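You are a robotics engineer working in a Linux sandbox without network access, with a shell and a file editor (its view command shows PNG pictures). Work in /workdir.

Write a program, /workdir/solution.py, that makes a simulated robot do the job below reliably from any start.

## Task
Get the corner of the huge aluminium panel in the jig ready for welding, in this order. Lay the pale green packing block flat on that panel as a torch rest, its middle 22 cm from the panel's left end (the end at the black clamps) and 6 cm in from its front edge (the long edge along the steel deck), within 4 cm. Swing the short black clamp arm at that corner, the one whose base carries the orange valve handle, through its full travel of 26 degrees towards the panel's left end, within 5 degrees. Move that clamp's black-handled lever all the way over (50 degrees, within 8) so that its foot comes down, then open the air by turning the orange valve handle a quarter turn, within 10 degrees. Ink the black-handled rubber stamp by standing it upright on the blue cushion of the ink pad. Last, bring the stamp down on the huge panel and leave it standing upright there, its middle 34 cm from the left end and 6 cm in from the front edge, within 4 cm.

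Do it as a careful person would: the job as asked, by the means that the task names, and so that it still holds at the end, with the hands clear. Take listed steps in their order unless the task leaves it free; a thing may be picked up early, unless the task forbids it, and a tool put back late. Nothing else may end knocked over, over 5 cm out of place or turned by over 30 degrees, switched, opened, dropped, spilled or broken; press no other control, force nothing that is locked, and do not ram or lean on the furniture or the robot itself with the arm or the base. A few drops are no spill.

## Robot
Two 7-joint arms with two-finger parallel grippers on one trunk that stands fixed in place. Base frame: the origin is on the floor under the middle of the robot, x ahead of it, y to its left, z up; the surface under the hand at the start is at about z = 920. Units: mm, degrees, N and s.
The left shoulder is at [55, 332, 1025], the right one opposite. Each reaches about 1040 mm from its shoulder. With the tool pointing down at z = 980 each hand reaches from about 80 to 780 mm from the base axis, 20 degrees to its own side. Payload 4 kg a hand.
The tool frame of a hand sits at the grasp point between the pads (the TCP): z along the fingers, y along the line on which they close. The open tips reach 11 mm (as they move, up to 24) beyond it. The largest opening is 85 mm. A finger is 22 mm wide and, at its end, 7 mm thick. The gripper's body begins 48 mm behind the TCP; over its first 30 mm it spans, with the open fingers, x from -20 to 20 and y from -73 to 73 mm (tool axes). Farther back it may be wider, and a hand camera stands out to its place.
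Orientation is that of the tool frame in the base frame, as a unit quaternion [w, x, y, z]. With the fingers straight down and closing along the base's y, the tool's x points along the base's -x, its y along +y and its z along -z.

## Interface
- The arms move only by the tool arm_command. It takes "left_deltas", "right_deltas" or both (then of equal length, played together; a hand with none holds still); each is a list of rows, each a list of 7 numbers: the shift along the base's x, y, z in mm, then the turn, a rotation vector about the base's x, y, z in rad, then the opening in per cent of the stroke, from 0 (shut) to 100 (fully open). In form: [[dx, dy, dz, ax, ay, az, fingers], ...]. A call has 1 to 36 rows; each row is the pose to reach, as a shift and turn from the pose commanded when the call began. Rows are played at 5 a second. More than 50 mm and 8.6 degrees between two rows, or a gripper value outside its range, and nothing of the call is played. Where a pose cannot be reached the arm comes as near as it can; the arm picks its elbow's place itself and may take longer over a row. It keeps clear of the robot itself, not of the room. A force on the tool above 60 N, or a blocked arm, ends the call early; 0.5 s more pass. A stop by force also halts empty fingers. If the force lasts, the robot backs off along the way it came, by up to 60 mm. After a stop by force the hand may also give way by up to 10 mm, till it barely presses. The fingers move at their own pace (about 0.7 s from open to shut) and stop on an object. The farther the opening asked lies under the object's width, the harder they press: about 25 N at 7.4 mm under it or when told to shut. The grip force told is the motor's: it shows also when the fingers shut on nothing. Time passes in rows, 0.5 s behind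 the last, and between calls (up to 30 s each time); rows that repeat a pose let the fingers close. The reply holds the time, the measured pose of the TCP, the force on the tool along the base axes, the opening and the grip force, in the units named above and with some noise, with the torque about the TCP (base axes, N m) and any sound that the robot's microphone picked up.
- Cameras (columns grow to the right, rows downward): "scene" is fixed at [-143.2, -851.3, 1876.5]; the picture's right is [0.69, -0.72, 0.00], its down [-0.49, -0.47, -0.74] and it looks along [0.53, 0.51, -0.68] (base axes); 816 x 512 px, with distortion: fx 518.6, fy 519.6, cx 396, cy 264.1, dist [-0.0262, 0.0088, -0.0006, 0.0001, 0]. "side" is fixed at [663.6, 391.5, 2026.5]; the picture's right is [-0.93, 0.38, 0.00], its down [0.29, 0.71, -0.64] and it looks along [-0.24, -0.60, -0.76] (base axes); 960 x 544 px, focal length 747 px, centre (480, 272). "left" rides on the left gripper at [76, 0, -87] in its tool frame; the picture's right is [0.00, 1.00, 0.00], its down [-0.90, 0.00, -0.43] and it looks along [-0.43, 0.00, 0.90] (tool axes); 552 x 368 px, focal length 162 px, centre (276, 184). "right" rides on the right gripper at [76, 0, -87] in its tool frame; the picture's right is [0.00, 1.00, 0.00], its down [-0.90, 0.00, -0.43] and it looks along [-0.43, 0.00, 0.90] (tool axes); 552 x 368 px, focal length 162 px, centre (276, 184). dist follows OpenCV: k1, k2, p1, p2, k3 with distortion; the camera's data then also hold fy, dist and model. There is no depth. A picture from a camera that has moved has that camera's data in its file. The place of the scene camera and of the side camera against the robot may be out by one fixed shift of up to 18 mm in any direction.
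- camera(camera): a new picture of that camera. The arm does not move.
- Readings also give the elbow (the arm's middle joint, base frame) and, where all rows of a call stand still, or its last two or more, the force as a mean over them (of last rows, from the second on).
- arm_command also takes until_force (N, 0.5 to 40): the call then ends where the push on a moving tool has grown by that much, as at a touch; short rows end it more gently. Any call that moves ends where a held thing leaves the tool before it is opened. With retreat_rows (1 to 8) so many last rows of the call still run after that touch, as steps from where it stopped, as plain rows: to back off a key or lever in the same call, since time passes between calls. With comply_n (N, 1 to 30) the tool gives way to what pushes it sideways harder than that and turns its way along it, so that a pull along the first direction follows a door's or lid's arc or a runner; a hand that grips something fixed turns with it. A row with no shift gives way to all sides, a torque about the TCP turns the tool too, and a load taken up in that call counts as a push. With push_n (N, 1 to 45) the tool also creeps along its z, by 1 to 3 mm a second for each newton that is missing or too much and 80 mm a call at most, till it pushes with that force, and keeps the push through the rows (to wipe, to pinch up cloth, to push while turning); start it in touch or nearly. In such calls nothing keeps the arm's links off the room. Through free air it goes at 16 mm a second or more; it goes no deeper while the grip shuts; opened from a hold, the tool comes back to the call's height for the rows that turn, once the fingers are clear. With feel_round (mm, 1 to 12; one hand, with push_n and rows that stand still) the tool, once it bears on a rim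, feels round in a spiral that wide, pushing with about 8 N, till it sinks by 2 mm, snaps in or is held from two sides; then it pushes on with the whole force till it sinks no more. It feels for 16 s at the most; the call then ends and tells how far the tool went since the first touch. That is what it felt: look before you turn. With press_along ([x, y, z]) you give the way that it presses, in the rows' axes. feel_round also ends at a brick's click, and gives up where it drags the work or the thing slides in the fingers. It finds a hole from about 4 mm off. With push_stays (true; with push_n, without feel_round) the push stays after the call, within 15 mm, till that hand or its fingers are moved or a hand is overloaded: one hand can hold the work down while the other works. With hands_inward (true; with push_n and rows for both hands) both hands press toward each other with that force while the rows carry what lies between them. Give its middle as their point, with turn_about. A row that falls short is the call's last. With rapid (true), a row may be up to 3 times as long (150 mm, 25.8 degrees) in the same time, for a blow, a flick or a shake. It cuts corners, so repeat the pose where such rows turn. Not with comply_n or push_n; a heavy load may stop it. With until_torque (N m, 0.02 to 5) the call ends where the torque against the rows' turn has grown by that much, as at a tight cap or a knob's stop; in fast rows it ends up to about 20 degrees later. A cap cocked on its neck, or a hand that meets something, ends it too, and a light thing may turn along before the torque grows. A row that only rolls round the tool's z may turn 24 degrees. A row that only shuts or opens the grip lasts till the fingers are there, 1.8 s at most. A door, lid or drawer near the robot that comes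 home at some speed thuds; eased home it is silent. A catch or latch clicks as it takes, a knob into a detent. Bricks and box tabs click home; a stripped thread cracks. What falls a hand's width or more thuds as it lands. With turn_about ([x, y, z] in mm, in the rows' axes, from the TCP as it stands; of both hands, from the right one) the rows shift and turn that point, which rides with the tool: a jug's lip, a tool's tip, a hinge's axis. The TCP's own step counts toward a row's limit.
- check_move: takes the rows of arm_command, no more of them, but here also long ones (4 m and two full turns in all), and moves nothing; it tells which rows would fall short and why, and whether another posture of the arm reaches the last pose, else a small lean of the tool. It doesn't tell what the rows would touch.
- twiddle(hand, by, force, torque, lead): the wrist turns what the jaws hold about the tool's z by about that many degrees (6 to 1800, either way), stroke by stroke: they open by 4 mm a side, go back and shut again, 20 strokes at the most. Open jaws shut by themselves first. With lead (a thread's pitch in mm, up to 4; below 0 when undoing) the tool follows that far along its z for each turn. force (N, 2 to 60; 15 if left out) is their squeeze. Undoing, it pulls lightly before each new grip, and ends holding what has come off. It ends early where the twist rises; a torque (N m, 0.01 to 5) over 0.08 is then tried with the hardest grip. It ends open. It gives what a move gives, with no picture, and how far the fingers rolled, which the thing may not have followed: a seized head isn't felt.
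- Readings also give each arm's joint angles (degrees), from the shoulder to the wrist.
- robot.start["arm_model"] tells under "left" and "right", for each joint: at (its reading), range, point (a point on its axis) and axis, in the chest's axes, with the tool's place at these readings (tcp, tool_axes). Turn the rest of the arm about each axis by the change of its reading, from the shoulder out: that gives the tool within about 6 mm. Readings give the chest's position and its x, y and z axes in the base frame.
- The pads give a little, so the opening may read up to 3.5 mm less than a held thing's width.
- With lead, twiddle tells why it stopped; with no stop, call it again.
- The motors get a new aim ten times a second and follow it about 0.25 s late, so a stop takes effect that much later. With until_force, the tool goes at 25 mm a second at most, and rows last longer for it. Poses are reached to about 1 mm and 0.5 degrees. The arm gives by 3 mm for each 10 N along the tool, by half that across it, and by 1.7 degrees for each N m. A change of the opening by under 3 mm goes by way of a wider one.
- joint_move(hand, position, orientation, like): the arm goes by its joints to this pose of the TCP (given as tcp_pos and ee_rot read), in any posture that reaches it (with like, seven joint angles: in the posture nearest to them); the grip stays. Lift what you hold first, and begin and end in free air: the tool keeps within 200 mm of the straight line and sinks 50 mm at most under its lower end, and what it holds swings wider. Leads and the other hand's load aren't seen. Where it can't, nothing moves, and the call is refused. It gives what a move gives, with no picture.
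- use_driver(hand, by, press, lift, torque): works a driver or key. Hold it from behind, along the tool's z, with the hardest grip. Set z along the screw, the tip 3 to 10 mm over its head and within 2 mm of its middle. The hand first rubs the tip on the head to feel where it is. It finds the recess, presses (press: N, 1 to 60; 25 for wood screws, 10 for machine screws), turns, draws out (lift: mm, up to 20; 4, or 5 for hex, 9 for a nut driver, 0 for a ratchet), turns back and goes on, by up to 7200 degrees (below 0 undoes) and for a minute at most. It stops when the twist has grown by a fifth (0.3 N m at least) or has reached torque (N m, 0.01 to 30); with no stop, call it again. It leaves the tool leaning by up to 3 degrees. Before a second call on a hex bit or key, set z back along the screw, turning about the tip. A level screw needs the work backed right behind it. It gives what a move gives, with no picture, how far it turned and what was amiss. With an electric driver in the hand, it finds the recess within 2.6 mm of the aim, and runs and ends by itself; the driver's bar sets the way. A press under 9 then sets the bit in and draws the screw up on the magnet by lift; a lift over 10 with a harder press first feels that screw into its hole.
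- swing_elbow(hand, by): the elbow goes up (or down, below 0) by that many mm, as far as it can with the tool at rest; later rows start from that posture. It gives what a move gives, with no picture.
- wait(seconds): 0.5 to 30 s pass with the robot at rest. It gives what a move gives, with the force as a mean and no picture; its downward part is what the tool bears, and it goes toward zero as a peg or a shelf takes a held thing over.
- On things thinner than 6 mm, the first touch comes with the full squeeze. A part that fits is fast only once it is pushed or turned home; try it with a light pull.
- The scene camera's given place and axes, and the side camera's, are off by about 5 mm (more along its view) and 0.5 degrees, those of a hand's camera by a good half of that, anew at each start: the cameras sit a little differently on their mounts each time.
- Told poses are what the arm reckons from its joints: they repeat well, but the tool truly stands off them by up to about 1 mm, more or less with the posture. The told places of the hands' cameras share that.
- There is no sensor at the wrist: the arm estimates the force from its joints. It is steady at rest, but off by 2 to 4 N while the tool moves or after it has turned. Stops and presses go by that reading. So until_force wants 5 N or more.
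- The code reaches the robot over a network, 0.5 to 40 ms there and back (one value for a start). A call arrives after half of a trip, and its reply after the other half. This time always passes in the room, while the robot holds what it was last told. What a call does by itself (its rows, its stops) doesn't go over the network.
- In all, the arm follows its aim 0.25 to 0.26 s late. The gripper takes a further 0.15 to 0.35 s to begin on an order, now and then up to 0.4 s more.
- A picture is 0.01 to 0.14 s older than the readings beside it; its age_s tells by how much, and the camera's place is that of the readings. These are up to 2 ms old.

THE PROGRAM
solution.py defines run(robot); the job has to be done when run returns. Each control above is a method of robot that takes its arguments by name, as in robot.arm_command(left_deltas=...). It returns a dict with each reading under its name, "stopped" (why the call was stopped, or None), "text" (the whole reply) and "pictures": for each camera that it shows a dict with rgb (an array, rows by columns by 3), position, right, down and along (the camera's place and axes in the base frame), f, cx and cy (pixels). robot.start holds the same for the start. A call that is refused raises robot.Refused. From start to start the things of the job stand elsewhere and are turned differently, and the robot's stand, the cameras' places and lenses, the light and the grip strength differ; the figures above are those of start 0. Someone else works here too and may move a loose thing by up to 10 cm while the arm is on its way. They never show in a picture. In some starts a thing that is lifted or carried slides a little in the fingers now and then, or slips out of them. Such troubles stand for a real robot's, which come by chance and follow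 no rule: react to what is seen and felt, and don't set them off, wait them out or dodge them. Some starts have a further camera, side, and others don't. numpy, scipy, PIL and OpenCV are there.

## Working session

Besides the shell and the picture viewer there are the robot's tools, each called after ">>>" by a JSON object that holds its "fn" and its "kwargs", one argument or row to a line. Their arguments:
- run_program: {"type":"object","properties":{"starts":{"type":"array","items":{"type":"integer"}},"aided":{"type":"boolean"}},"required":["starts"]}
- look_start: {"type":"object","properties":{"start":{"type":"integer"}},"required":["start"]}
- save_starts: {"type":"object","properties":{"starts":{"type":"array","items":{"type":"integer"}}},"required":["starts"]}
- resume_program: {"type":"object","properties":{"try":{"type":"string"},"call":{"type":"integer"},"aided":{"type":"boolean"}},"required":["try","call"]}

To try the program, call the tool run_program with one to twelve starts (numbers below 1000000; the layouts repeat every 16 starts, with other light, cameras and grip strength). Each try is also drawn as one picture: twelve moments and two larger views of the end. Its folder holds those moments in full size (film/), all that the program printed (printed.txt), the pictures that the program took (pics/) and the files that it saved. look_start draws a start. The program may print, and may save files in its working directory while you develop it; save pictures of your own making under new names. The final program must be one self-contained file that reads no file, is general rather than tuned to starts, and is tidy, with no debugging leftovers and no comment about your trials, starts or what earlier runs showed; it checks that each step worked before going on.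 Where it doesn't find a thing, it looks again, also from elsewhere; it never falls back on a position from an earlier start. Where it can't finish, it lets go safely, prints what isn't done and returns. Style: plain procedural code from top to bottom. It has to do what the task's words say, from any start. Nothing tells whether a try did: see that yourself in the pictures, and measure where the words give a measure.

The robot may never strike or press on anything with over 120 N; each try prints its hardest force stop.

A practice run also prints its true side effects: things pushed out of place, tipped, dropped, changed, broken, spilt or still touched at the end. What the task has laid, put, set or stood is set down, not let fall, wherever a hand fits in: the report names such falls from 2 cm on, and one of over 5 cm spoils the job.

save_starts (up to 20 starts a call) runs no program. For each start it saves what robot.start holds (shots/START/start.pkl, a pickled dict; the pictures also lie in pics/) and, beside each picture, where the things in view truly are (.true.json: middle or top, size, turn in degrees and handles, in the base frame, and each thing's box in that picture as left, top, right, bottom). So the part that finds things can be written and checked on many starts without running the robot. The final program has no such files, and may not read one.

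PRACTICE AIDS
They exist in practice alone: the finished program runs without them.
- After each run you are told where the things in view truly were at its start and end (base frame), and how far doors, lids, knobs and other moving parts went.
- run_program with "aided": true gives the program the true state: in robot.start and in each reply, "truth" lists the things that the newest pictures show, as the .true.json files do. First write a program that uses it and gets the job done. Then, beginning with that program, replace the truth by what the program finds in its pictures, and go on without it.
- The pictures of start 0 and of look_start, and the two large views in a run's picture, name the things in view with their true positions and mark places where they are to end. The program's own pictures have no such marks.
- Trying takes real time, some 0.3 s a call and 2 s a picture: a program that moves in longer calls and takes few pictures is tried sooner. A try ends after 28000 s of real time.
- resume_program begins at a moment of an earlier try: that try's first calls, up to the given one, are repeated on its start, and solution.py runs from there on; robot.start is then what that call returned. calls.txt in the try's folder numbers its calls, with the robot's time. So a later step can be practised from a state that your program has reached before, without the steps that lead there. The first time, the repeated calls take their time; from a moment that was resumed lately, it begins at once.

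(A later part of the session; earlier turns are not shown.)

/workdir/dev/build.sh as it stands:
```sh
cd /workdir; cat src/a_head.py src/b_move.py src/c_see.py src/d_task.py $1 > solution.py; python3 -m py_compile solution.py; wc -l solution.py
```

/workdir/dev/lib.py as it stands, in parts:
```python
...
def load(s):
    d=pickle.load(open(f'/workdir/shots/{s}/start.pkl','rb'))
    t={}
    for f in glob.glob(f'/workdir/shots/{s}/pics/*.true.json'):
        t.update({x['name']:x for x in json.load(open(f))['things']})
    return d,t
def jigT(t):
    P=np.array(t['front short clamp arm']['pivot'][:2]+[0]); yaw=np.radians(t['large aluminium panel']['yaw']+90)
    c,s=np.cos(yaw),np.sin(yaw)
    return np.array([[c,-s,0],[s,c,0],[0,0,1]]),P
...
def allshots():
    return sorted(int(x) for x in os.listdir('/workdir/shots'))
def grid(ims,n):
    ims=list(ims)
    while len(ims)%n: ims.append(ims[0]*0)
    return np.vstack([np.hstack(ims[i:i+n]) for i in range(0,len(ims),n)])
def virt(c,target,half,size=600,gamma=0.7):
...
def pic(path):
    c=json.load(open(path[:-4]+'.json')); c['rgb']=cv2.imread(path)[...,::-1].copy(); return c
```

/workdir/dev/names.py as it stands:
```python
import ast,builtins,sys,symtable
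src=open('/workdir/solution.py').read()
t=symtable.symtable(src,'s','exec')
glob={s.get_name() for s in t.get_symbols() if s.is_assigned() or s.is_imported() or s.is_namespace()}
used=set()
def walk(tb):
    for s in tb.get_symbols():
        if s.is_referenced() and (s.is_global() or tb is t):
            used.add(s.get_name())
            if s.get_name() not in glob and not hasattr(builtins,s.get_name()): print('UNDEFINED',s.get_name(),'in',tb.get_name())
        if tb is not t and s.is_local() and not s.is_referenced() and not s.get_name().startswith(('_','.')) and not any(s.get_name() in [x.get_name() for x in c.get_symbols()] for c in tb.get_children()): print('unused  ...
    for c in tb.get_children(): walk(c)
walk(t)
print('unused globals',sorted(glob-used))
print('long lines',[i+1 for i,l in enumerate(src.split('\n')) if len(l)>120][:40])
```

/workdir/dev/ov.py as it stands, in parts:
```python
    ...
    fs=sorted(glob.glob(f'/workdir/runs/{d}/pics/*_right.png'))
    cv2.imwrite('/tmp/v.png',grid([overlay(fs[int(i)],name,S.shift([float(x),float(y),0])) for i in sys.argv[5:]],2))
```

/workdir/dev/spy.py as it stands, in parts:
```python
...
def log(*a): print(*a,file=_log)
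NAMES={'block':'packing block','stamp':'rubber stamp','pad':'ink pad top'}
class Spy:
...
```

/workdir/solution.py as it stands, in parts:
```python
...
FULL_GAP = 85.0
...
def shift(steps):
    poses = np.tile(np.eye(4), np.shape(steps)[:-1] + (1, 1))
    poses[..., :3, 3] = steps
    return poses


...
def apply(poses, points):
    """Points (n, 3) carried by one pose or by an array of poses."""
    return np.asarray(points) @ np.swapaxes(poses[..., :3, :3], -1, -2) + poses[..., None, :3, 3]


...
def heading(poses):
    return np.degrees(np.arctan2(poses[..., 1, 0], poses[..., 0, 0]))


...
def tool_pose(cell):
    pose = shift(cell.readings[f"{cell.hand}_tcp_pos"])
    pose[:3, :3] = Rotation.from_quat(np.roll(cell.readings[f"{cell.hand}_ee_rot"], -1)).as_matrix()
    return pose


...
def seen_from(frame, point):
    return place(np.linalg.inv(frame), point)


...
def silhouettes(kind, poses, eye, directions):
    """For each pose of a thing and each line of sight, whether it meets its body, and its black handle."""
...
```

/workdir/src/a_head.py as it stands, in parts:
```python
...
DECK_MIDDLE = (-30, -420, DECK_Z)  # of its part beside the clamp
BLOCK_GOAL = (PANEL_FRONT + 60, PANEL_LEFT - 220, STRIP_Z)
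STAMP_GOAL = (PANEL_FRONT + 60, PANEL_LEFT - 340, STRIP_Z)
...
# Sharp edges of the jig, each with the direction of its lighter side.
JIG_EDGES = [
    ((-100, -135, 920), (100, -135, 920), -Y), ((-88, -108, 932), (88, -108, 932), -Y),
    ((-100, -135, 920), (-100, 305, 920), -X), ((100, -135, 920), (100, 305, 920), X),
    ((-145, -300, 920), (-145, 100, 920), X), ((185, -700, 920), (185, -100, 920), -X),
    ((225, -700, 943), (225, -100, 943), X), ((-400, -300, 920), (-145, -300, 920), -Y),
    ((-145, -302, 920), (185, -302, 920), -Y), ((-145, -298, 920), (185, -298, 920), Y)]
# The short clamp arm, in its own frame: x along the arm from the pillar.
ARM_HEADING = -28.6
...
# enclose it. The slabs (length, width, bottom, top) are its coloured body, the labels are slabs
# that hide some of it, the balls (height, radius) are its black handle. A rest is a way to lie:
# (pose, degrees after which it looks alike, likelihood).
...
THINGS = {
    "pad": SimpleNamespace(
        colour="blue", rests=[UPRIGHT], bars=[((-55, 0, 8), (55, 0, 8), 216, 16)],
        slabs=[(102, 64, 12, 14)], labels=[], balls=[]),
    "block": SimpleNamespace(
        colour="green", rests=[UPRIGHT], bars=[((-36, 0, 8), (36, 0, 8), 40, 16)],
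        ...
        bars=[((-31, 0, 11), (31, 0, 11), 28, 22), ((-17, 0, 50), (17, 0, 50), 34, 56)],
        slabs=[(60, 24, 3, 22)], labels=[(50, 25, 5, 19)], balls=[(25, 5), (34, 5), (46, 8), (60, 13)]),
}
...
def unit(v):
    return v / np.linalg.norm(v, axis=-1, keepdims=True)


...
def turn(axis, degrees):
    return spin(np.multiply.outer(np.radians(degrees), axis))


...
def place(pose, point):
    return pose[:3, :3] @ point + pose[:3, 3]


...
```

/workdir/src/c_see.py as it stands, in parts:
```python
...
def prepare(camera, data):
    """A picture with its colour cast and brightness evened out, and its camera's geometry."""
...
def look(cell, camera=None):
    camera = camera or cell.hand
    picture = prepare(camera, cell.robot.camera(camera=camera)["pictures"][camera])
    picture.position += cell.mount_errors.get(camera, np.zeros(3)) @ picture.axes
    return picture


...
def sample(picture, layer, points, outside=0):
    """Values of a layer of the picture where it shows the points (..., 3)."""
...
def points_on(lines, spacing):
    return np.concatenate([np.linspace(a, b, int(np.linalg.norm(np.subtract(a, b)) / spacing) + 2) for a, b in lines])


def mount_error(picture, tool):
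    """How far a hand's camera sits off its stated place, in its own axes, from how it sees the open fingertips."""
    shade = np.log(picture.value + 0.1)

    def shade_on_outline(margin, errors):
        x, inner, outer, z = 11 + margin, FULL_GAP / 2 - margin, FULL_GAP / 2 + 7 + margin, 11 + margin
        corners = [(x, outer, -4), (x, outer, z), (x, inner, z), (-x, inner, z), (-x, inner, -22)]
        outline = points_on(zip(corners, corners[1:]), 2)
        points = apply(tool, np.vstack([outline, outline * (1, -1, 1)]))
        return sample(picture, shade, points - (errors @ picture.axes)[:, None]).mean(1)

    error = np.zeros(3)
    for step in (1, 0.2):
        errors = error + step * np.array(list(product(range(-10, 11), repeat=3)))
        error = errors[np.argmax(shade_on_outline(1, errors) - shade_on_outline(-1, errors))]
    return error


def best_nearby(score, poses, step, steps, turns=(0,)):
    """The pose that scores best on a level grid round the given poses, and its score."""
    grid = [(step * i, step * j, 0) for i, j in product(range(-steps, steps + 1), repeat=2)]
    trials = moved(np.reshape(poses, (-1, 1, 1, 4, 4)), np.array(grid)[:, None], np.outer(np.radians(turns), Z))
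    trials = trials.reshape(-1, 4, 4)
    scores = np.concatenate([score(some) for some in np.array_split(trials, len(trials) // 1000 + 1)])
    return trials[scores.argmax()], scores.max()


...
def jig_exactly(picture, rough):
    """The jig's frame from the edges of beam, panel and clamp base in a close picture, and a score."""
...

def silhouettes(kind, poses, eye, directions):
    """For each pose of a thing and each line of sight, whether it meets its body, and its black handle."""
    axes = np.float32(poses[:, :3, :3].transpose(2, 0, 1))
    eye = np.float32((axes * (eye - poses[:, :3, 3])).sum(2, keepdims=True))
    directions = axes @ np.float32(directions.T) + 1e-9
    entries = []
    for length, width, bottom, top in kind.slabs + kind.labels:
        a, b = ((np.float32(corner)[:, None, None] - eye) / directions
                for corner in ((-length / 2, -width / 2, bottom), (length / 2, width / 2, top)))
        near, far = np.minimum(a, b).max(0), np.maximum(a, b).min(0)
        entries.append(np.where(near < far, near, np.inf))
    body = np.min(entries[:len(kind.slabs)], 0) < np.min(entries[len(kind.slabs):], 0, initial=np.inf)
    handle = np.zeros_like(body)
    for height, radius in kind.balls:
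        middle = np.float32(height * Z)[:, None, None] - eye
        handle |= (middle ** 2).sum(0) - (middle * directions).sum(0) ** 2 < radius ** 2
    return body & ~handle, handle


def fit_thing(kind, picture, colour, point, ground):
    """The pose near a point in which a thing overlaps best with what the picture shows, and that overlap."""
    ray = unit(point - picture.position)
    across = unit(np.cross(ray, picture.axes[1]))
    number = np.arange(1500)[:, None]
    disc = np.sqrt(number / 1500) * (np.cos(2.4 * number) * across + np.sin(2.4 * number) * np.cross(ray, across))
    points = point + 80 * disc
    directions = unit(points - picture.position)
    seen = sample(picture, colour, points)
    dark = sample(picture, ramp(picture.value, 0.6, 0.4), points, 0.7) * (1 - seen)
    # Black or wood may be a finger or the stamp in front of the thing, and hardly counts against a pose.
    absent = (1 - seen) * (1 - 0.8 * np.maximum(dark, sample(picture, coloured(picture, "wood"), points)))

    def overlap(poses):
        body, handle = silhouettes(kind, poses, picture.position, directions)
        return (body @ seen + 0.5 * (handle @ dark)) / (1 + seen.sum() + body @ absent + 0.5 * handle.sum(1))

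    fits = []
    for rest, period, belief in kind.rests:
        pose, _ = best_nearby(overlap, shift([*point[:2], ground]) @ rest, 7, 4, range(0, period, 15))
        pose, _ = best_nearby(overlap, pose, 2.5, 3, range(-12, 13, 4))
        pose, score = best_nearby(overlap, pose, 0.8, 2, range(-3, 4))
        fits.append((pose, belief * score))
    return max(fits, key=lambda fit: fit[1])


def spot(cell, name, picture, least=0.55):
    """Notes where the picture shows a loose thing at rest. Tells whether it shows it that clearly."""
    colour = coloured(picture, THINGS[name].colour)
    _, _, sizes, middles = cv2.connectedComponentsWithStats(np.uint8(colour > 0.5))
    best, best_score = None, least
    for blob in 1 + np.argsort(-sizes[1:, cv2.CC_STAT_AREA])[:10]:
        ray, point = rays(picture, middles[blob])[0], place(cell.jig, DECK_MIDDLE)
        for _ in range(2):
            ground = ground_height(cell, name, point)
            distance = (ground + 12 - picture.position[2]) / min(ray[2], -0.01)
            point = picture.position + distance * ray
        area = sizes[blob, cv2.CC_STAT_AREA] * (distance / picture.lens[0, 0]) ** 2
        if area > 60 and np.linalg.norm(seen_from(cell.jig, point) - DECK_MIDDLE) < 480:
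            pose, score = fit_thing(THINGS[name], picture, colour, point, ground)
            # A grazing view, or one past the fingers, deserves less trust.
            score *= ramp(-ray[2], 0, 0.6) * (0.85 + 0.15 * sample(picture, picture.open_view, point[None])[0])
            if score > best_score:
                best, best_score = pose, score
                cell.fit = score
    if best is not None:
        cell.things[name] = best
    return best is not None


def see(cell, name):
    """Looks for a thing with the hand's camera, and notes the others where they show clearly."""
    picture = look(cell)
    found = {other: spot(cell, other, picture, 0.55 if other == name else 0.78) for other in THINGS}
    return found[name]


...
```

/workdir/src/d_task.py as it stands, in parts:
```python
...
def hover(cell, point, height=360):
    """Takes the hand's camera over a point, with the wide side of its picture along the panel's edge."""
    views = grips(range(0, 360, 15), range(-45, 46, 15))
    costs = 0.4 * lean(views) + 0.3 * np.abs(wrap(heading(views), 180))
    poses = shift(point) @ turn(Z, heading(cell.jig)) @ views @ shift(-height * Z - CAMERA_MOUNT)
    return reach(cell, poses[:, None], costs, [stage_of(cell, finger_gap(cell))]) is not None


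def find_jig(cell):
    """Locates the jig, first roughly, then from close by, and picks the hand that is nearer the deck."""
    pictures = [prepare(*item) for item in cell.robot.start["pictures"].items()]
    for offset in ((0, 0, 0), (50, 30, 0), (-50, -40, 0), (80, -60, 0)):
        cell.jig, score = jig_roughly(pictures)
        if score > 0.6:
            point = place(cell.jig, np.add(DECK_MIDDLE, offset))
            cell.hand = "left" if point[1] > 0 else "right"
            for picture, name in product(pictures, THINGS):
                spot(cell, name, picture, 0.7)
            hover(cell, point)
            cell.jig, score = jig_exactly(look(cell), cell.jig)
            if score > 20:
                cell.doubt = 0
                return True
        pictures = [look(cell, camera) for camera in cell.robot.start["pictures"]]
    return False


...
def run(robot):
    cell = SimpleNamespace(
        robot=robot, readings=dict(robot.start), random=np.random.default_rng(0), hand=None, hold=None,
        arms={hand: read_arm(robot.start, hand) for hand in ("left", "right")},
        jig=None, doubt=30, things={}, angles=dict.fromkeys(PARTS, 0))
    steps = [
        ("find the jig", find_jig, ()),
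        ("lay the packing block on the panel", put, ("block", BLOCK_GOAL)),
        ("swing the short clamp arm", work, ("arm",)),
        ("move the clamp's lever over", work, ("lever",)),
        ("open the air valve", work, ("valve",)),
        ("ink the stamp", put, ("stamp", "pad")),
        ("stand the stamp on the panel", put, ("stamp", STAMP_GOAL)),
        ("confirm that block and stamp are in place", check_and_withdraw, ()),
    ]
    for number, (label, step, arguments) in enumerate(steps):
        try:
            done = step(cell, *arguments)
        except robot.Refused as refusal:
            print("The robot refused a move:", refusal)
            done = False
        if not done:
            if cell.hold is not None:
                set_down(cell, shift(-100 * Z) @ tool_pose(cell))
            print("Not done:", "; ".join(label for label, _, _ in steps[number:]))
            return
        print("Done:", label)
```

```bash
cd /workdir && python3 - <<'E'
p='src/c_see.py'; s=open(p).read()
i=s.index("def mount_error"); j=s.index("def best_nearby")
s=s[:i]+'''def mount_error(picture, tool):
    """How far a hand's camera sits off its stated place, in its own axes, judged by the open fingertips."""
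    shade, outlines, error = np.log(picture.value + 0.1), [], np.zeros(3)
    for margin in (-1, 1):
        x, inner, outer, z = 11 + margin, FULL_GAP / 2 - margin, FULL_GAP / 2 + 7 + margin, 11 + margin
        corners = np.array([(x, outer, -4), (x, outer, z), (x, inner, z), (-x, inner, z), (-x, inner, -22)])
        outline = np.vstack(np.linspace(corners[:-1], corners[1:], 10))
        outlines.append(apply(tool, np.vstack([outline, outline * (1, -1, 1)])))
    for step in (1, 0.2):
        errors = error + step * np.array(list(product(range(-10, 11), repeat=3)))
        inside, outside = (sample(picture, shade, points - (errors @ picture.axes)[:, None]) for points in outlines)
        contrast = np.tanh(outside - inside).clip(0).mean(1)
        error = errors[np.argmax(contrast - errors ** 2 @ (1e-3, 1e-3, 3e-4))]
    return error


'''+s[j:]
open(p,'w').write(s)
p='src/d_task.py'; s=open(p).read()
s=s.replace("""            hover(cell, point)
            cell.jig, score = jig_exactly""","""            hover(cell, point)
            cell.mount_errors[cell.hand] += mount_error(look(cell), tool_pose(cell))
            cell.jig, score = jig_exactly""")
s=s.replace("""        jig=None, doubt=30,""","""        mount_errors={camera: np.zeros(3) for camera in robot.start["pictures"]},
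        jig=None, doubt=30,""")
open(p,'w').write(s)
p='src/c_see.py'; s=open(p).read()
s=s.replace("cell.mount_errors.get(camera, np.zeros(3))","cell.mount_errors[camera]")
open(p,'w').write(s)
E
sh dev/build.sh; python3 /tmp/t.py | head -14
cat > /tmp/t2.py <<'E'
# does calibration improve things at the start pictures? and fit the stamp model
import sys; sys.path[:0]=['/workdir','/workdir/dev']
from lib import *
import solution as S
from types import SimpleNamespace
R=[]
for s in allshots():
    if s%16 in(0,1,10): continue
    d,t=load(s); Rm,Pv=jigT(t); jig=S.shift(Pv.astype(float)); row=[]
    for cal in(0,1):
        P=S.prepare('right',d['pictures']['right'])
        if cal: P.position+=S.mount_error(P,S.tool_pose(SimpleNamespace(readings=d,hand='right')))@P.axes
        J,sc=S.jig_exactly(P,S.shift([10,-15,0])@jig); row+=[*(J-jig)[:2,3],S.heading(J),sc]
    R.append(row)
R=np.array(R); print(R.mean(0).round(1)); print(R.std(0).round(2)); print(np.abs(R).max(0).round(1))
E
python3 /tmp/t2.py
```

```text
1043 solution.py
0 [-1.8  2.2 -1.4] [ 0.  -1.6 -6.8]
1 [-1.2 -5.  -3.8] [-0.2 -2.6 -1.8]
2 [-0.6 -0.6 -1.2] [ 2.  -0.2 -6.6]
3 [ 0.4 -4.8  9.6] [-0.6  2.4 -0.8]
4 [-2.2 -2.  -2. ] [-3.  -1.2  2. ]
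5 [0.4 1.2 1.8] [0.8 0.2 1.8]
6 [-0.4 -3.4  1.2] [-1.2  1.  -3.2]
7 [-0.8 -3.6  2.6] [-0.2 -3.8  3.4]
8 [-2.8 -2.   0. ] [ 2.4 -0.4  1.8]
9 [ 0.  -3.6  3. ] [-1.4 -0.2  7.2]
10 [ 0.8 -3.6  3.4] [-2.8 -1.6 -5.2]
11 [ 4.6  4.8 -0.6] [ 1.2 -2.   2.6]
19 [-2. -3.  1.] [-1.2 -1.4  8.4]
[ 0.02 -1.52  0.8 ] [-0.1 -1.5  0.7] [1.94 2.8  4.18] [ -3.  -11.6  -8.2] [ 5.   4.8 10.8]
[ 0.6 -1.6  0.1 35.2 -0.7 -3.3  0.1 35.7]
[2.74 3.57 0.2  5.4  1.92 1.59 0.2  5.03]
[ 8.   8.   0.5 43.6  5.   7.   0.5 43.1]
```

```bash
cd /workdir && sed -i 's/x, inner, outer, z = 11 + margin, FULL_GAP \/ 2 - margin, FULL_GAP \/ 2 + 7 + margin, 11 + margin/x, inner, outer, z = 11.3 + margin, FULL_GAP \/ 2 - margin, FULL_GAP \/ 2 + 7 + margin, 12.5 + margin/' src/c_see.py && sh dev/build.sh && python3 /tmp/t.py | sed -n 14p; cat > /tmp/t3.py <<'E'
import sys; sys.path[:0]=['/workdir','/workdir/dev']
from lib import *
import solution as S
from types import SimpleNamespace
offs=np.arange(-8,8.1,0.5); O=[[] for _ in S.JIG_EDGES]
for s in allshots():
    if s%16 in(1,): continue
    d,t=load(s); Rm,Pv=jigT(t); jig=S.shift(Pv.astype(float))
    P=S.prepare('right',d['pictures']['right'])
    P.position+=S.mount_error(P,S.tool_pose(SimpleNamespace(readings=d,hand='right')))@P.axes
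    sh=np.where(P.open_view,np.log(P.value+.1),np.nan)
    for k,(a,b,w) in enumerate(S.JIG_EDGES):
        p=S.points_on([(a,b)],12)
        c=[np.nansum(np.tanh(3*(S.sample(P,sh,S.apply(jig,p+o*abs(w)+2*w),np.nan)-S.sample(P,sh,S.apply(jig,p+o*abs(w)-2*w),np.nan)))) for o in offs]
        if max(c)>2: O[k].append((offs[np.argmax(c)],max(c)))
for e,o in zip(S.JIG_EDGES,O):
    o=np.array(o).reshape(-1,2); print(e[:2],len(o),len(o) and (np.median(o,0).round(1),o[:,0].std().round(1)))
E
python3 /tmp/t3.py
```

```text
1043 solution.py
[ 0.11 -2.06  2.16] [ 0.1 -2.1  2.3] [1.97 2.64 4.37] [ -3.2 -10.4  -7.4] [ 5.2  4.4 12. ]
((-100, -135, 920), (100, -135, 920)) 25 (array([-6. ,  8.4]), np.float64(1.6))
((-88, -108, 932), (88, -108, 932)) 25 (array([-5. ,  8.6]), np.float64(3.4))
((-100, -135, 920), (-100, 305, 920)) 30 (array([-2.5, 16.3]), np.float64(2.0))
((100, -135, 920), (100, 305, 920)) 1 (array([4.5, 2.4]), np.float64(0.0))
((-145, -300, 920), (-145, 100, 920)) 30 (array([-1.2, 21.1]), np.float64(1.9))
((185, -700, 920), (185, -100, 920)) 3 (array([-4. , 16.1]), np.float64(1.1))
((225, -700, 943), (225, -100, 943)) 3 (array([3.5, 9.1]), np.float64(1.1))
((-400, -300, 920), (-145, -300, 920)) 30 (array([-4. , 17.8]), np.float64(2.2))
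((-145, -302, 920), (185, -302, 920)) 21 (array([-3.5,  3.7]), np.float64(2.5))
((-145, -298, 920), (185, -298, 920)) 21 (array([-2.5,  3.7]), np.float64(2.4))
```

```bash
cd /workdir && sed -i 's/= 11.3 + margin, FULL_GAP/= 10 + margin, FULL_GAP/; s/7 + margin, 12.5 + margin/7 + margin, 10 + margin/' src/c_see.py && sh dev/build.sh && python3 /tmp/t.py | sed -n 14p; python3 /tmp/t3.py; python3 /tmp/t2.py
```

```text
1043 solution.py
[-0.03 -0.54 -0.37] [-0.2 -0.5 -0.2] [1.84 2.82 3.91] [ -4.4 -10.4  -8. ] [3.8 5.8 8.8]
((-100, -135, 920), (100, -135, 920)) 25 (array([-4. ,  8.3]), np.float64(2.1))
((-88, -108, 932), (88, -108, 932)) 25 (array([-1.,  9.]), np.float64(2.9))
((-100, -135, 920), (-100, 305, 920)) 30 (array([-0.2, 16.5]), np.float64(2.4))
((100, -135, 920), (100, 305, 920)) 1 (array([4.5, 2.2]), np.float64(0.0))
((-145, -300, 920), (-145, 100, 920)) 30 (array([ 0.5, 21.1]), np.float64(1.7))
((185, -700, 920), (185, -100, 920)) 3 (array([-1. , 16.1]), np.float64(1.1))
((225, -700, 943), (225, -100, 943)) 3 (array([7., 9.]), np.float64(1.0))
((-400, -300, 920), (-145, -300, 920)) 30 (array([-2. , 18.3]), np.float64(1.2))
((-145, -302, 920), (185, -302, 920)) 21 (array([-1.5,  3.8]), np.float64(1.5))
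((-145, -298, 920), (185, -298, 920)) 21 (array([-0.5,  3.5]), np.float64(1.4))
[ 0.6 -1.6  0.1 35.2  0.3 -1.8  0.1 36.5]
[2.74 3.57 0.2  5.4  1.74 1.49 0.2  5.5 ]
[ 8.   8.   0.5 43.6  5.   5.5  0.5 43.5]
```

```bash
cd /workdir && python3 - <<'E'
p='src/a_head.py'; s=open(p).read()
i=s.index("JIG_EDGES = ["); j=s.index("# The short clamp arm, in its own")
s=s[:i]+'''JIG_EDGES = [
    ((-100, -138, 920), (100, -138, 920), -Y), ((-88, -109, 932), (88, -109, 932), -Y),
    ((-100, -138, 920), (-100, 305, 920), -X), ((100, -138, 920), (100, 305, 920), X),
    ((-145, -300, 920), (-145, 100, 920), X), ((185, -700, 920), (185, -100, 920), -X),
    ((230, -700, 943), (230, -100, 943), X), ((-400, -302, 920), (-145, -302, 920), -Y),
    ((-145, -303, 920), (185, -303, 920), -Y), ((-145, -299, 920), (185, -299, 920), Y)]
'''+s[j:]
open(p,'w').write(s)
E
sh dev/build.sh; python3 /tmp/t2.py; cat > /tmp/t4.py <<'E'
import sys; sys.path[:0]=['/workdir','/workdir/dev']
from lib import *
import solution as S
from types import SimpleNamespace
def ov(c,e,T,label):
    c=dict(c); ax=np.array([c['right'],c['down'],c['along']]); c['position']=np.array(c['position'])+e@ax
    v=virt(c,S.place(T,(0,0,35)),55,360,0.8)
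    u,w=np.meshgrid(np.arange(360)-179.5,np.arange(360)-179.5)
    d=S.unit(v['along']+u.reshape(-1,1)/v['f']*v['right']+w.reshape(-1,1)/v['f']*v['down'])
    b,h=S.silhouettes(S.THINGS['stamp'],T[None],c['position'],d)[:2]
    im=np.ascontiguousarray(v['rgb'][...,::-1])
    for k,col in((b,(0,0,255)),(h,(255,0,255))):
        cv2.drawContours(im,cv2.findContours(k.reshape(360,360).astype(np.uint8),cv2.RETR_LIST,cv2.CHAIN_APPROX_NONE)[0],-1,col,1)
    cv2.putText(im,label,(5,15),0,0.5,(0,255,255),1); return im
def cal(s):
    d,t=load(s); return d,t,S.mount_error(S.prepare('right',d['pictures']['right']),S.tool_pose(SimpleNamespace(readings=d,hand='right')))
def T(t): x=t['rubber stamp']; return S.shift([*x['centre'][:2],920])@S.turn(S.Z,x['yaw'])
ims=[]
for s in(6,9,18,19,21,22):
    d,t,e=cal(s); ims.append(ov(d['pictures']['right'],e,T(t),'%d yaw %d'%(s,t['rubber stamp']['yaw'])))
d,t,e=cal(2)
for n in(106,127,132): ims.append(ov(pic(f'runs/010_start2/pics/{n}_right.png'),e,T(t),str(n)))
d,t,e=cal(10)
for n in(-17,-16,-13): ims.append(ov(pic(sorted(glob.glob('runs/010_start10/pics/*_right.png'))[n]),e,T(t),str(n)))
cv2.imwrite('/tmp/v.png',grid(ims,4))
E
python3 /tmp/t4.py
```

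```text
1043 solution.py
[ 0.5  0.1  0.1 35.5  0.2 -0.2  0.1 36.8]
[2.71 3.53 0.2  5.43 1.79 1.44 0.2  5.61]
[ 8.   6.   0.5 43.7  5.   4.   0.5 44.1]
```

View /tmp/v.png

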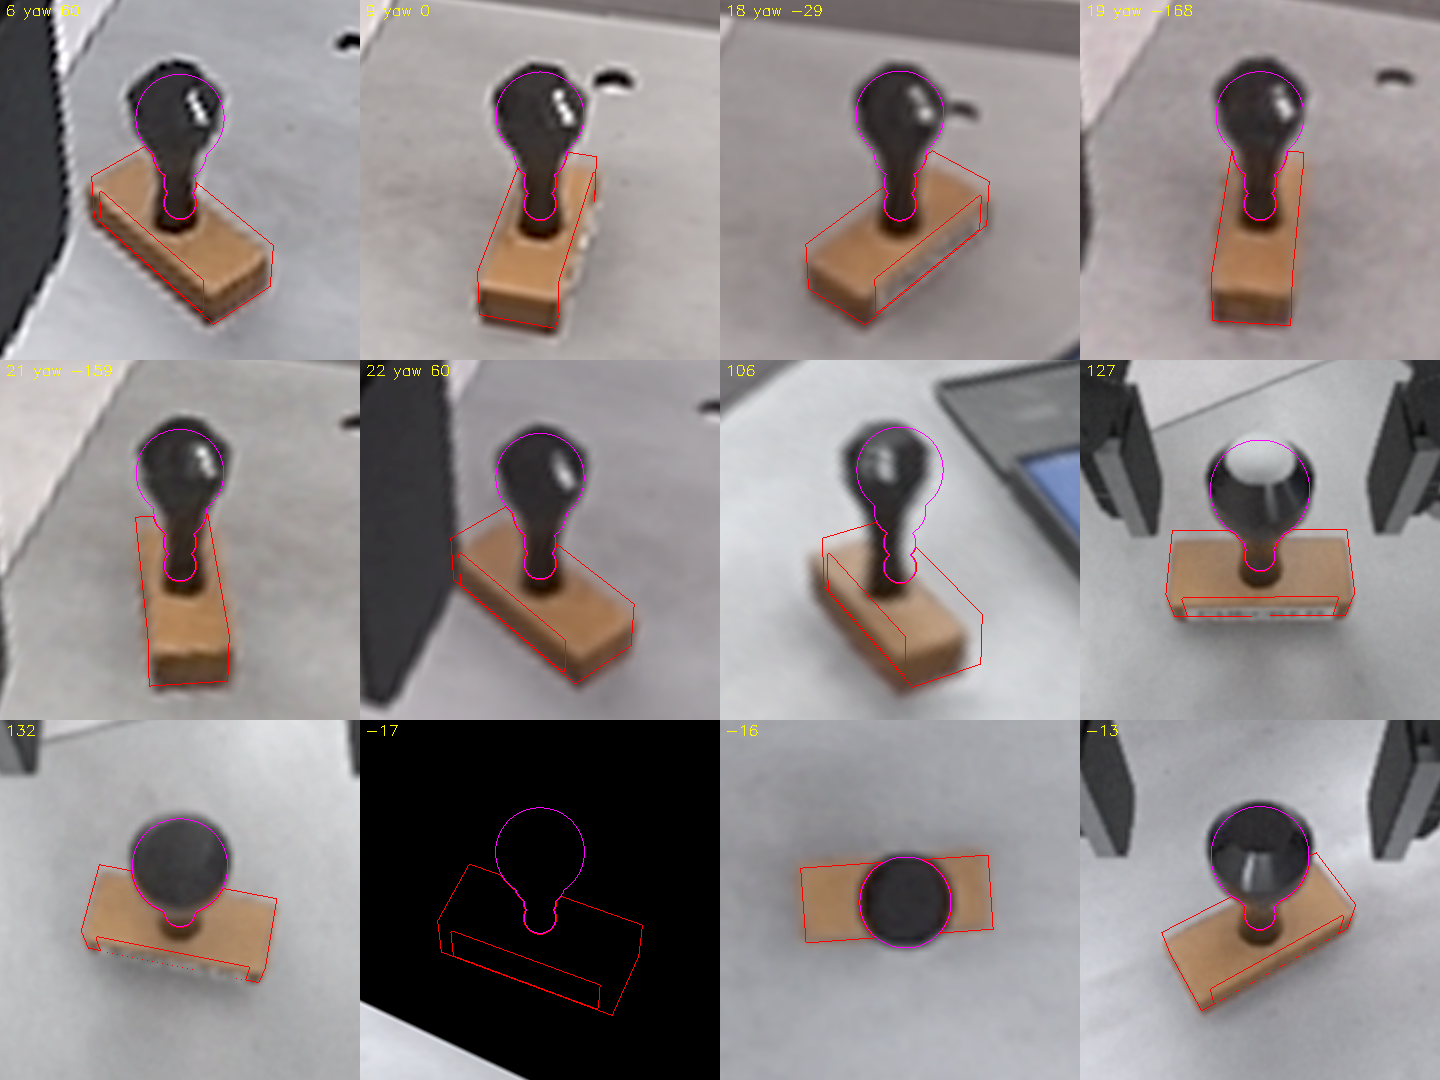

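```bash
cd /workdir && python3 - <<'E'
p='src/c_see.py'; s=open(p).read()
i=s.index("def silhouettes"); j=s.index("def fit_thing")
s=s[:i]+'''def silhouettes(kind, poses, eye, directions):
    """For each pose of a thing and each line of sight, whether that meets the thing at all,
    its coloured body clear of any label, and its black handle."""
    axes = np.float32(poses[:, :3, :3].transpose(2, 0, 1))
    eye = np.float32((axes * (eye - poses[:, :3, 3])).sum(2, keepdims=True))
    directions = axes @ np.float32(directions.T) + 1e-9
    depths = []
    for length, width, bottom, top in kind.slabs + kind.labels:
        a, b = ((np.float32(corner)[:, None, None] - eye) / directions
                for corner in ((-length / 2, -width / 2, bottom), (length / 2, width / 2, top)))
        near, far = np.minimum(a, b).max(0), np.maximum(a, b).min(0)
        depths.append(np.where(near < far, near, np.inf))
    body, label = (np.min(some, 0, initial=np.inf) for some in np.split(np.array(depths), [len(kind.slabs)]))
    handle = np.zeros(body.shape, bool)
    for height, radius in kind.balls:
        middle = np.float32(height * Z)[:, None, None] - eye
        handle |= (middle ** 2).sum(0) - (middle * directions).sum(0) ** 2 < radius ** 2
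    return (body < np.inf) | handle, (body < label) & ~handle, handle


'''+s[j:]
s=s.replace("""        body, handle = silhouettes(kind, poses, picture.position, directions)
        return (body @ seen + 0.5 * (handle @ dark)) / (1 + seen.sum() + body @ absent + 0.5 * handle.sum(1))
""","""        whole, body, handle = silhouettes(kind, poses, picture.position, directions)
        return (whole @ seen + handle @ dark / 2) / (1 + seen.sum() + body @ absent + handle @ (1 - seen) / 2)
""")
s=s.replace("""    return max(fits, key=lambda fit: fit[1])""","""    fit_thing.debug = [round(float(f[1]), 2) for f in fits]
    return max(fits, key=lambda fit: fit[1])""")
open(p,'w').write(s)
p='src/a_head.py'; s=open(p).read()
s=s.replace("slabs=[(60, 24, 3, 22)], labels=[(50, 25, 5, 19)], balls=[(25, 5), (34, 5), (46, 8), (60, 13)]","slabs=[(61, 25, 2, 18)], labels=[(52, 26, 3, 16)], balls=[(23, 6), (34, 6), (46, 8), (61, 14)]")
s=s.replace("that hide some of it","that may hide some of it")
open(p,'w').write(s)
E
sh dev/build.sh; cat > /tmp/t5.py <<'E'
import sys; sys.path[:0]=['/workdir','/workdir/dev']
from lib import *
import solution as S
from types import SimpleNamespace
def cal(s):
    d,t=load(s); return d,t,S.mount_error(S.prepare('right',d['pictures']['right']),S.tool_pose(SimpleNamespace(readings=d,hand='right')))
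for s,r,n in((2,'010_start2',25),(10,'010_start10',16)):
    d,t,e=cal(s); jig=S.shift(jigT(t)[1].astype(float)); x=t['ink pad']; print(t['rubber stamp']['centre'])
    cell=SimpleNamespace(jig=jig,things={})
    for f in sorted(glob.glob(f'runs/{r}/pics/*_right.png'))[-n::2]:
        P=S.prepare('right',pic(f)); P.position+=e@P.axes
        S.spot(cell,'pad',P,0.75)
        if S.spot(cell,'stamp',P,0.3): print(f[-13:-10],cell.things['stamp'][:3,3].round(),round(cell.fit,2),S.fit_thing.debug)
E
python3 /tmp/t5.py
```

```text
1045 solution.py
[396.0, -596.0, 957.0]
106 [ 398. -590.  920.] 0.82 [0.64, 0.71]
117 [ 396. -597.  920.] 0.94 [0.94, 0.68]
120 [ 396. -597.  920.] 0.93 [0.93, 0.7]
125 [ 395. -597.  920.] 0.87 [0.87, 0.71]
129 [ 396. -597.  920.] 0.93 [0.93, 0.69]
132 [ 395. -597.  920.] 0.95 [0.95, 0.71]
137 [ 396. -598.  920.] 0.91 [0.91, 0.75]
144 [ 347. -708.  934.] 0.94 [0.94, 0.83]
150 [ 350. -712.  934.] 0.9 [0.9, 0.7]
155 [ 352. -713.  934.] 0.91 [0.91, 0.71]
159 [ 350. -713.  934.] 0.9 [0.9, 0.78]
170 [ 631. -540.  943.] 0.94 [0.94, 0.75]
173 [ 629. -538.  943.] 0.94 [0.82, 0.78]
[385.0, -583.0, 957.0]
122 [ 386. -582.  920.] 0.9 [0.49, 0.51]
129 [ 387. -583.  920.] 0.97 [0.97, 0.71]
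133 [ 386. -584.  920.] 0.95 [0.95, 0.75]
143 [ 180. -700.  934.] 0.93 [0.93, 0.7]
145 [ 179. -701.  934.] 0.93 [0.93, 0.71]
151 [ 178. -699.  934.] 0.92 [0.92, 0.69]
155 [ 178. -699.  934.] 0.92 [0.92, 0.72]
167 [ 625. -493.  943.] 0.94 [0.81, 0.77]
```

```bash
cd /workdir && cat > /tmp/t6.py <<'E'
import sys; sys.path[:0]=['/workdir','/workdir/dev']
from lib import *
import solution as S
from types import SimpleNamespace
N={'block':'packing block','stamp':'rubber stamp','pad':'ink pad'}
f0=S.fit_thing; rec=[]
def ft(*a):
    r=f0(*a); rec.append(r); return r
S.fit_thing=ft
import collections
good=collections.defaultdict(list)
for s in allshots()[:32]:
    d,t=load(s); Rm,Pv=jigT(t); jig=S.shift(Pv.astype(float)); jig[:3,:3]=Rm
    for cam,c in d['pictures'].items():
        P=S.prepare(cam,c)
        for name in N:
            cell=SimpleNamespace(jig=jig,things={},fit=0); rec.clear(); S.spot(cell,name,P,0.3)
            if N[name] not in t: continue
            x=t[N[name]]; tp=np.array(x.get('centre') or x.get('top'))[:2]
            for p,sc in rec:
                if np.linalg.norm(p[:2,3]-tp)>75 and sc>0.55: print('FP',s,cam,name,S.seen_from(jig,p[:3,3]).round(),round(sc,2),p[2,2]>.9)
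            if name in cell.things and np.linalg.norm(cell.things[name][:2,3]-tp)<75: good[cam,name].append(int(100*cell.fit))
for k,v in good.items(): print(k,sorted(v))
E
time python3 /tmp/t6.py
```

```text
FP 0 scene stamp [ 39.  -2. 932.] 0.56 False
FP 0 right stamp [-39. -42. 920.] 0.58 True
FP 0 side stamp [ -57. -126.  932.] 0.61 False
FP 0 side stamp [-16. -13. 932.] 0.68 False
FP 1 scene stamp [-45. -54. 932.] 0.63 False
FP 1 left stamp [-84.  23. 920.] 0.73 True
FP 1 side stamp [-54.  35. 932.] 0.56 False
FP 1 side stamp [-47. -90. 932.] 0.67 False
FP 2 scene stamp [-287. -151.  932.] 0.55 False
FP 2 scene stamp [-156.  -44.  920.] 0.58 True
FP 2 right stamp [-24.  44. 932.] 0.58 False
FP 2 side stamp [ -46. -206.  932.] 0.57 False
FP 2 side stamp [ 13. -16. 932.] 0.57 False
FP 3 scene stamp [-246.  -37.  932.] 0.56 False
FP 3 scene stamp [-26. -25. 932.] 0.69 False
FP 3 scene stamp [-212. -113.  932.] 0.56 False
FP 3 right stamp [-26.  48. 932.] 0.56 False
FP 3 side stamp [ 41.  38. 920.] 0.58 True
FP 4 scene stamp [ -53. -182.  920.] 0.55 True
FP 4 scene stamp [ -86. -185.  932.] 0.57 False
FP 4 side stamp [-418. -664.  920.] 0.57 True
FP 4 side stamp [-208.  -80.  932.] 0.56 False
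FP 4 side stamp [-46.  13. 932.] 0.72 False
FP 5 scene stamp [-33.  36. 932.] 0.56 False
FP 5 scene stamp [-38.  34. 932.] 0.6 False
FP 5 side stamp [-19.  44. 932.] 0.68 False
FP 6 scene stamp [-400. -710.  920.] 0.62 True
FP 6 scene stamp [-16. -83. 932.] 0.59 False
FP 6 right stamp [-24.  46. 932.] 0.58 False
FP 6 side stamp [-54.  35. 932.] 0.64 False
FP 6 side stamp [-60.  53. 932.] 0.62 False
FP 6 side stamp [110.  14. 932.] 0.68 False
FP 7 scene stamp [-82.  22. 932.] 0.72 False
FP 7 scene stamp [-81.  23. 932.] 0.7 False
FP 7 scene stamp [ 38.  11. 932.] 0.67 False
FP 7 side stamp [-402. -671.  920.] 0.69 True
FP 7 side stamp [-160.   16.  932.] 0.64 False
FP 7 side stamp [-439. -596.  932.] 0.59 False
FP 7 side stamp [-407. -656.  920.] 0.66 True
FP 8 scene stamp [-88.  28. 932.] 0.7 False
FP 8 scene stamp [-75.  17. 932.] 0.63 False
FP 8 side stamp [ 39.  21. 920.] 0.57 True
FP 9 side stamp [-36.  -1. 932.] 0.63 False
FP 10 scene stamp [  47. -107.  932.] 0.67 False
FP 10 scene stamp [-80. -18. 932.] 0.66 False
FP 10 scene stamp [-84. -14. 932.] 0.67 False
FP 10 right stamp [  6.  16. 920.] 0.75 True
FP 10 right stamp [-59. -22. 920.] 0.58 True
FP 10 right stamp [-60. -17. 920.] 0.64 True
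FP 10 side stamp [ 25.  66. 920.] 0.64 True
FP 11 scene stamp [-88.  15. 920.] 0.6 True
FP 11 scene stamp [-87.  12. 920.] 0.64 True
FP 11 scene stamp [-63. -51. 932.] 0.59 False
FP 11 left stamp [ -4.  68. 920.] 0.7 True
FP 11 side stamp [   2. -122.  932.] 0.56 False
FP 11 side stamp [-87. -31. 932.] 0.6 False
FP 11 side stamp [-95. -36. 932.] 0.62 False
FP 11 side stamp [ -47. -125.  932.] 0.55 False
FP 12 scene stamp [-11.  60. 932.] 0.58 False
FP 12 scene stamp [ -7. -74. 932.] 0.72 False
FP 12 scene stamp [-15.  60. 932.] 0.58 False
FP 12 scene stamp [-43.  40. 920.] 0.62 True
FP 12 side stamp [-402. -714.  932.] 0.66 False
FP 12 side stamp [-18.  31. 932.] 0.72 False
FP 13 scene stamp [-35. -87. 932.] 0.67 False
FP 13 side stamp [-396. -720.  932.] 0.66 False
FP 13 side stamp [-24.  27. 932.] 0.74 False
FP 14 scene stamp [-234.  -35.  932.] 0.58 False
FP 14 scene stamp [-45.  12. 932.] 0.74 False
FP 14 left stamp [  3.  69. 920.] 0.74 True
FP 14 left stamp [  5.  60. 920.] 0.72 True
FP 15 scene stamp [ 95.  24. 932.] 0.67 False
FP 15 scene stamp [-72.  30. 920.] 0.59 True
FP 15 scene stamp [-75. -82. 932.] 0.69 False
FP 15 scene stamp [-68.  21. 932.] 0.61 False
FP 15 scene stamp [-68.  22. 932.] 0.61 False
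FP 15 side stamp [-110.  -31.  932.] 0.62 False
FP 16 scene stamp [ 39.  40. 932.] 0.62 False
FP 16 scene stamp [-65.  12. 932.] 0.71 False
FP 16 scene stamp [-66.  12. 932.] 0.68 False
FP 16 scene stamp [-55. -92. 932.] 0.77 False
FP 17 scene stamp [-32. -77. 932.] 0.64 False
FP 17 left stamp [-34.  45. 932.] 0.71 False
FP 17 side stamp [145. -67. 932.] 0.55 False
FP 17 side stamp [-53. -12. 932.] 0.61 False
FP 17 side stamp [ -23. -125.  932.] 0.72 False
FP 18 scene stamp [ 97.  56. 932.] 0.69 False
FP 18 scene stamp [-61.  24. 920.] 0.65 True
FP 18 scene stamp [-49. -92. 932.] 0.73 False
FP 18 scene stamp [-56.  26. 920.] 0.64 True
FP 18 side stamp [ -24. -107.  932.] 0.58 False
FP 18 side stamp [-401. -713.  920.] 0.6 True
FP 18 side stamp [-104.  -32.  932.] 0.72 False
FP 18 side stamp [-102.  -33.  932.] 0.72 False
FP 18 side stamp [ -60. -154.  932.] 0.57 False
FP 19 scene stamp [-271.  -41.  932.] 0.6 False
FP 19 scene stamp [-256. -107.  920.] 0.6 True
FP 19 scene stamp [-45. -42. 932.] 0.74 False
FP 19 side stamp [-155.   12.  932.] 0.7 False
FP 20 scene stamp [-387. -734.  920.] 0.74 True
FP 20 scene stamp [-80.  53. 932.] 0.62 False
FP 21 scene stamp [ -58. -105.  932.] 0.59 False
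FP 21 scene stamp [-399. -699.  932.] 0.7 False
FP 22 scene stamp [-387. -674.  920.] 0.75 True
FP 22 side stamp [ -41. -105.  932.] 0.62 False
FP 22 side stamp [ 15.  15. 932.] 0.6 False
FP 22 side stamp [ -58. -119.  920.] 0.68 True
FP 23 side stamp [ -68. -154.  932.] 0.58 False
FP 24 scene stamp [-53. -77. 932.] 0.6 False
FP 24 scene stamp [-108.  -25.  932.] 0.57 False
FP 24 scene stamp [-109.  -27.  932.] 0.59 False
FP 24 side stamp [-385. -610.  920.] 0.61 True
FP 24 side stamp [ -1.  39. 920.] 0.63 True
FP 25 side stamp [ -53. -159.  920.] 0.57 True
FP 25 side stamp [-27.  36. 932.] 0.59 False
FP 25 side stamp [ 25. -14. 932.] 0.58 False
FP 26 right stamp [-64. -31. 920.] 0.61 True
FP 26 right stamp [  6.  11. 920.] 0.74 True
FP 26 side stamp [-159.  -68.  932.] 0.62 False
FP 26 side stamp [-180.   29.  932.] 0.58 False
FP 26 side stamp [-172.    6.  932.] 0.6 False
FP 27 scene stamp [-90. -65. 932.] 0.58 False
FP 27 scene stamp [-389. -732.  920.] 0.56 True
FP 27 scene stamp [ -48. -102.  920.] 0.6 True
FP 27 left stamp [  3.  63. 920.] 0.69 True
FP 27 left stamp [  6.  62. 920.] 0.7 True
FP 27 side stamp [-192.    1.  932.] 0.57 False
FP 27 side stamp [-29.  28. 932.] 0.71 False
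FP 27 side stamp [-173.  -94.  932.] 0.62 False
FP 27 side stamp [-190.  -30.  932.] 0.6 False
FP 28 scene stamp [-43.  36. 920.] 0.68 True
FP 28 scene stamp [-43.  38. 920.] 0.69 True
FP 28 scene stamp [-29. -79. 932.] 0.74 False
FP 28 scene stamp [-42.  37. 920.] 0.66 True
FP 28 side stamp [-71. -16. 920.] 0.66 True
FP 28 side stamp [-207.  -18.  932.] 0.57 False
FP 29 scene stamp [-287.  -30.  932.] 0.61 False
FP 29 scene stamp [-261. -135.  932.] 0.62 False
FP 29 side stamp [-33.  62. 920.] 0.58 True
FP 30 scene stamp [-246.  -87.  932.] 0.63 False
FP 30 scene stamp [-38.   2. 920.] 0.68 True
FP 30 scene stamp [-170.   -1.  932.] 0.56 False
FP 30 left stamp [  6.  59. 920.] 0.71 True
FP 30 side stamp [-404. -698.  932.] 0.63 False
FP 30 side stamp [-13.  61. 920.] 0.68 True
FP 31 scene stamp [ 95.  17. 932.] 0.68 False
FP 31 scene stamp [-67.  16. 920.] 0.71 True
FP 31 scene stamp [-67.  16. 920.] 0.7 True
FP 31 scene stamp [-71. -96. 932.] 0.75 False
FP 31 scene stamp [-67.  16. 920.] 0.7 True
FP 31 side stamp [-115.   56.  932.] 0.58 False
FP 31 side stamp [-113.  -29.  932.] 0.58 False
('scene', 'block') [34, 41, 59, 73, 85, 87, 87, 88, 88, 88, 89, 89, 89, 89, 90, 90, 90, 90, 90, 90, 91, 91, 91, 91, 91, 91, 91, 91, 91, 92, 92]
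('scene', 'stamp') [77, 82, 84, 87, 90, 90, 91, 91, 91, 91, 91, 92, 92, 92, 92, 93, 93, 93, 93, 93, 93, 93, 93, 93, 93, 93, 93, 94, 95]
('scene', 'pad') [76, 76, 78, 79, 81, 84, 87, 87, 87, 87, 88, 88, 89, 89, 90, 90, 91, 91, 91, 91, 91, 91, 91, 91, 92, 92, 92, 92, 93, 93, 93, 93]
('right', 'block') [74, 74, 76, 77, 77, 77, 77, 88, 89, 89, 89, 89, 89, 89, 90, 90, 90, 90, 90, 90, 90, 90, 91, 91, 91, 91, 91, 91, 91, 92]
('right', 'stamp') [70, 74, 74, 74, 75, 75, 75, 75, 75, 75, 76, 76, 76, 76, 76, 76, 77, 77, 78, 78, 78, 78, 78, 79, 79, 79, 91, 91]
('right', 'pad') [46, 48, 63, 66, 69, 70, 73, 75, 76, 76, 76, 77, 77, 77, 77, 77, 78, 78, 78, 79, 79, 84, 88, 88, 91, 92, 92, 93, 93, 93]
('side', 'block') [40, 55, 68, 70, 80, 88, 88, 89, 90, 90, 90, 90, 90, 90, 90, 90, 90, 91, 91, 91, 91, 91, 91, 91, 91, 91, 91, 91, 92, 92, 92, 92]
('side', 'stamp') [65, 71, 87, 87, 88, 88, 88, 88, 89, 89, 90, 90, 91, 92, 92, 92, 92, 93, 93, 93, 93, 93, 93, 94, 94, 95, 95, 95]
('side', 'pad') [77, 89, 89, 89, 90, 90, 90, 90, 90, 91, 91, 91, 91, 91, 91, 91, 91, 92, 92, 92, 92, 92, 92, 92, 92, 92, 92, 92, 93, 93, 94]
('left', 'block') [31]
('left', 'stamp') [84]
('left', 'pad') [74]
real	3m20.181s
user	5m39.781s
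sys	0m37.173s
```

```bash
cd /workdir && python3 - <<'E'
p='src/c_see.py'; s=open(p).read()
s=s.replace("if area > 60 and np.linalg.norm(seen_from(cell.jig, point) - DECK_MIDDLE) < 480:","if area > 60 and all(low < at < high for at, (low, high) in zip(seen_from(cell.jig, point), WORK_AREA)):")
s=s.replace("def spot(cell, name, picture, least=0.55)","def spot(cell, name, picture, least=0.6)").replace("0.55 if other == name","0.6 if other == name")
s=s.replace("[:10]:\n        ray, point","[:30]:\n        ray, point")
open(p,'w').write(s)
p='src/a_head.py'; s=open(p).read()
s=s.replace("BLOCK_GOAL = (","WORK_AREA = ((-330, 450), (-820, -150))\nBLOCK_GOAL = (")
open(p,'w').write(s)
E
sh dev/build.sh; python3 dev/names.py | grep -v "unused local"; sh dev/build.sh dev/spy.py
```

```text
1046 solution.py
unused globals ['run']
long lines [572, 589]
1102 solution.py
```

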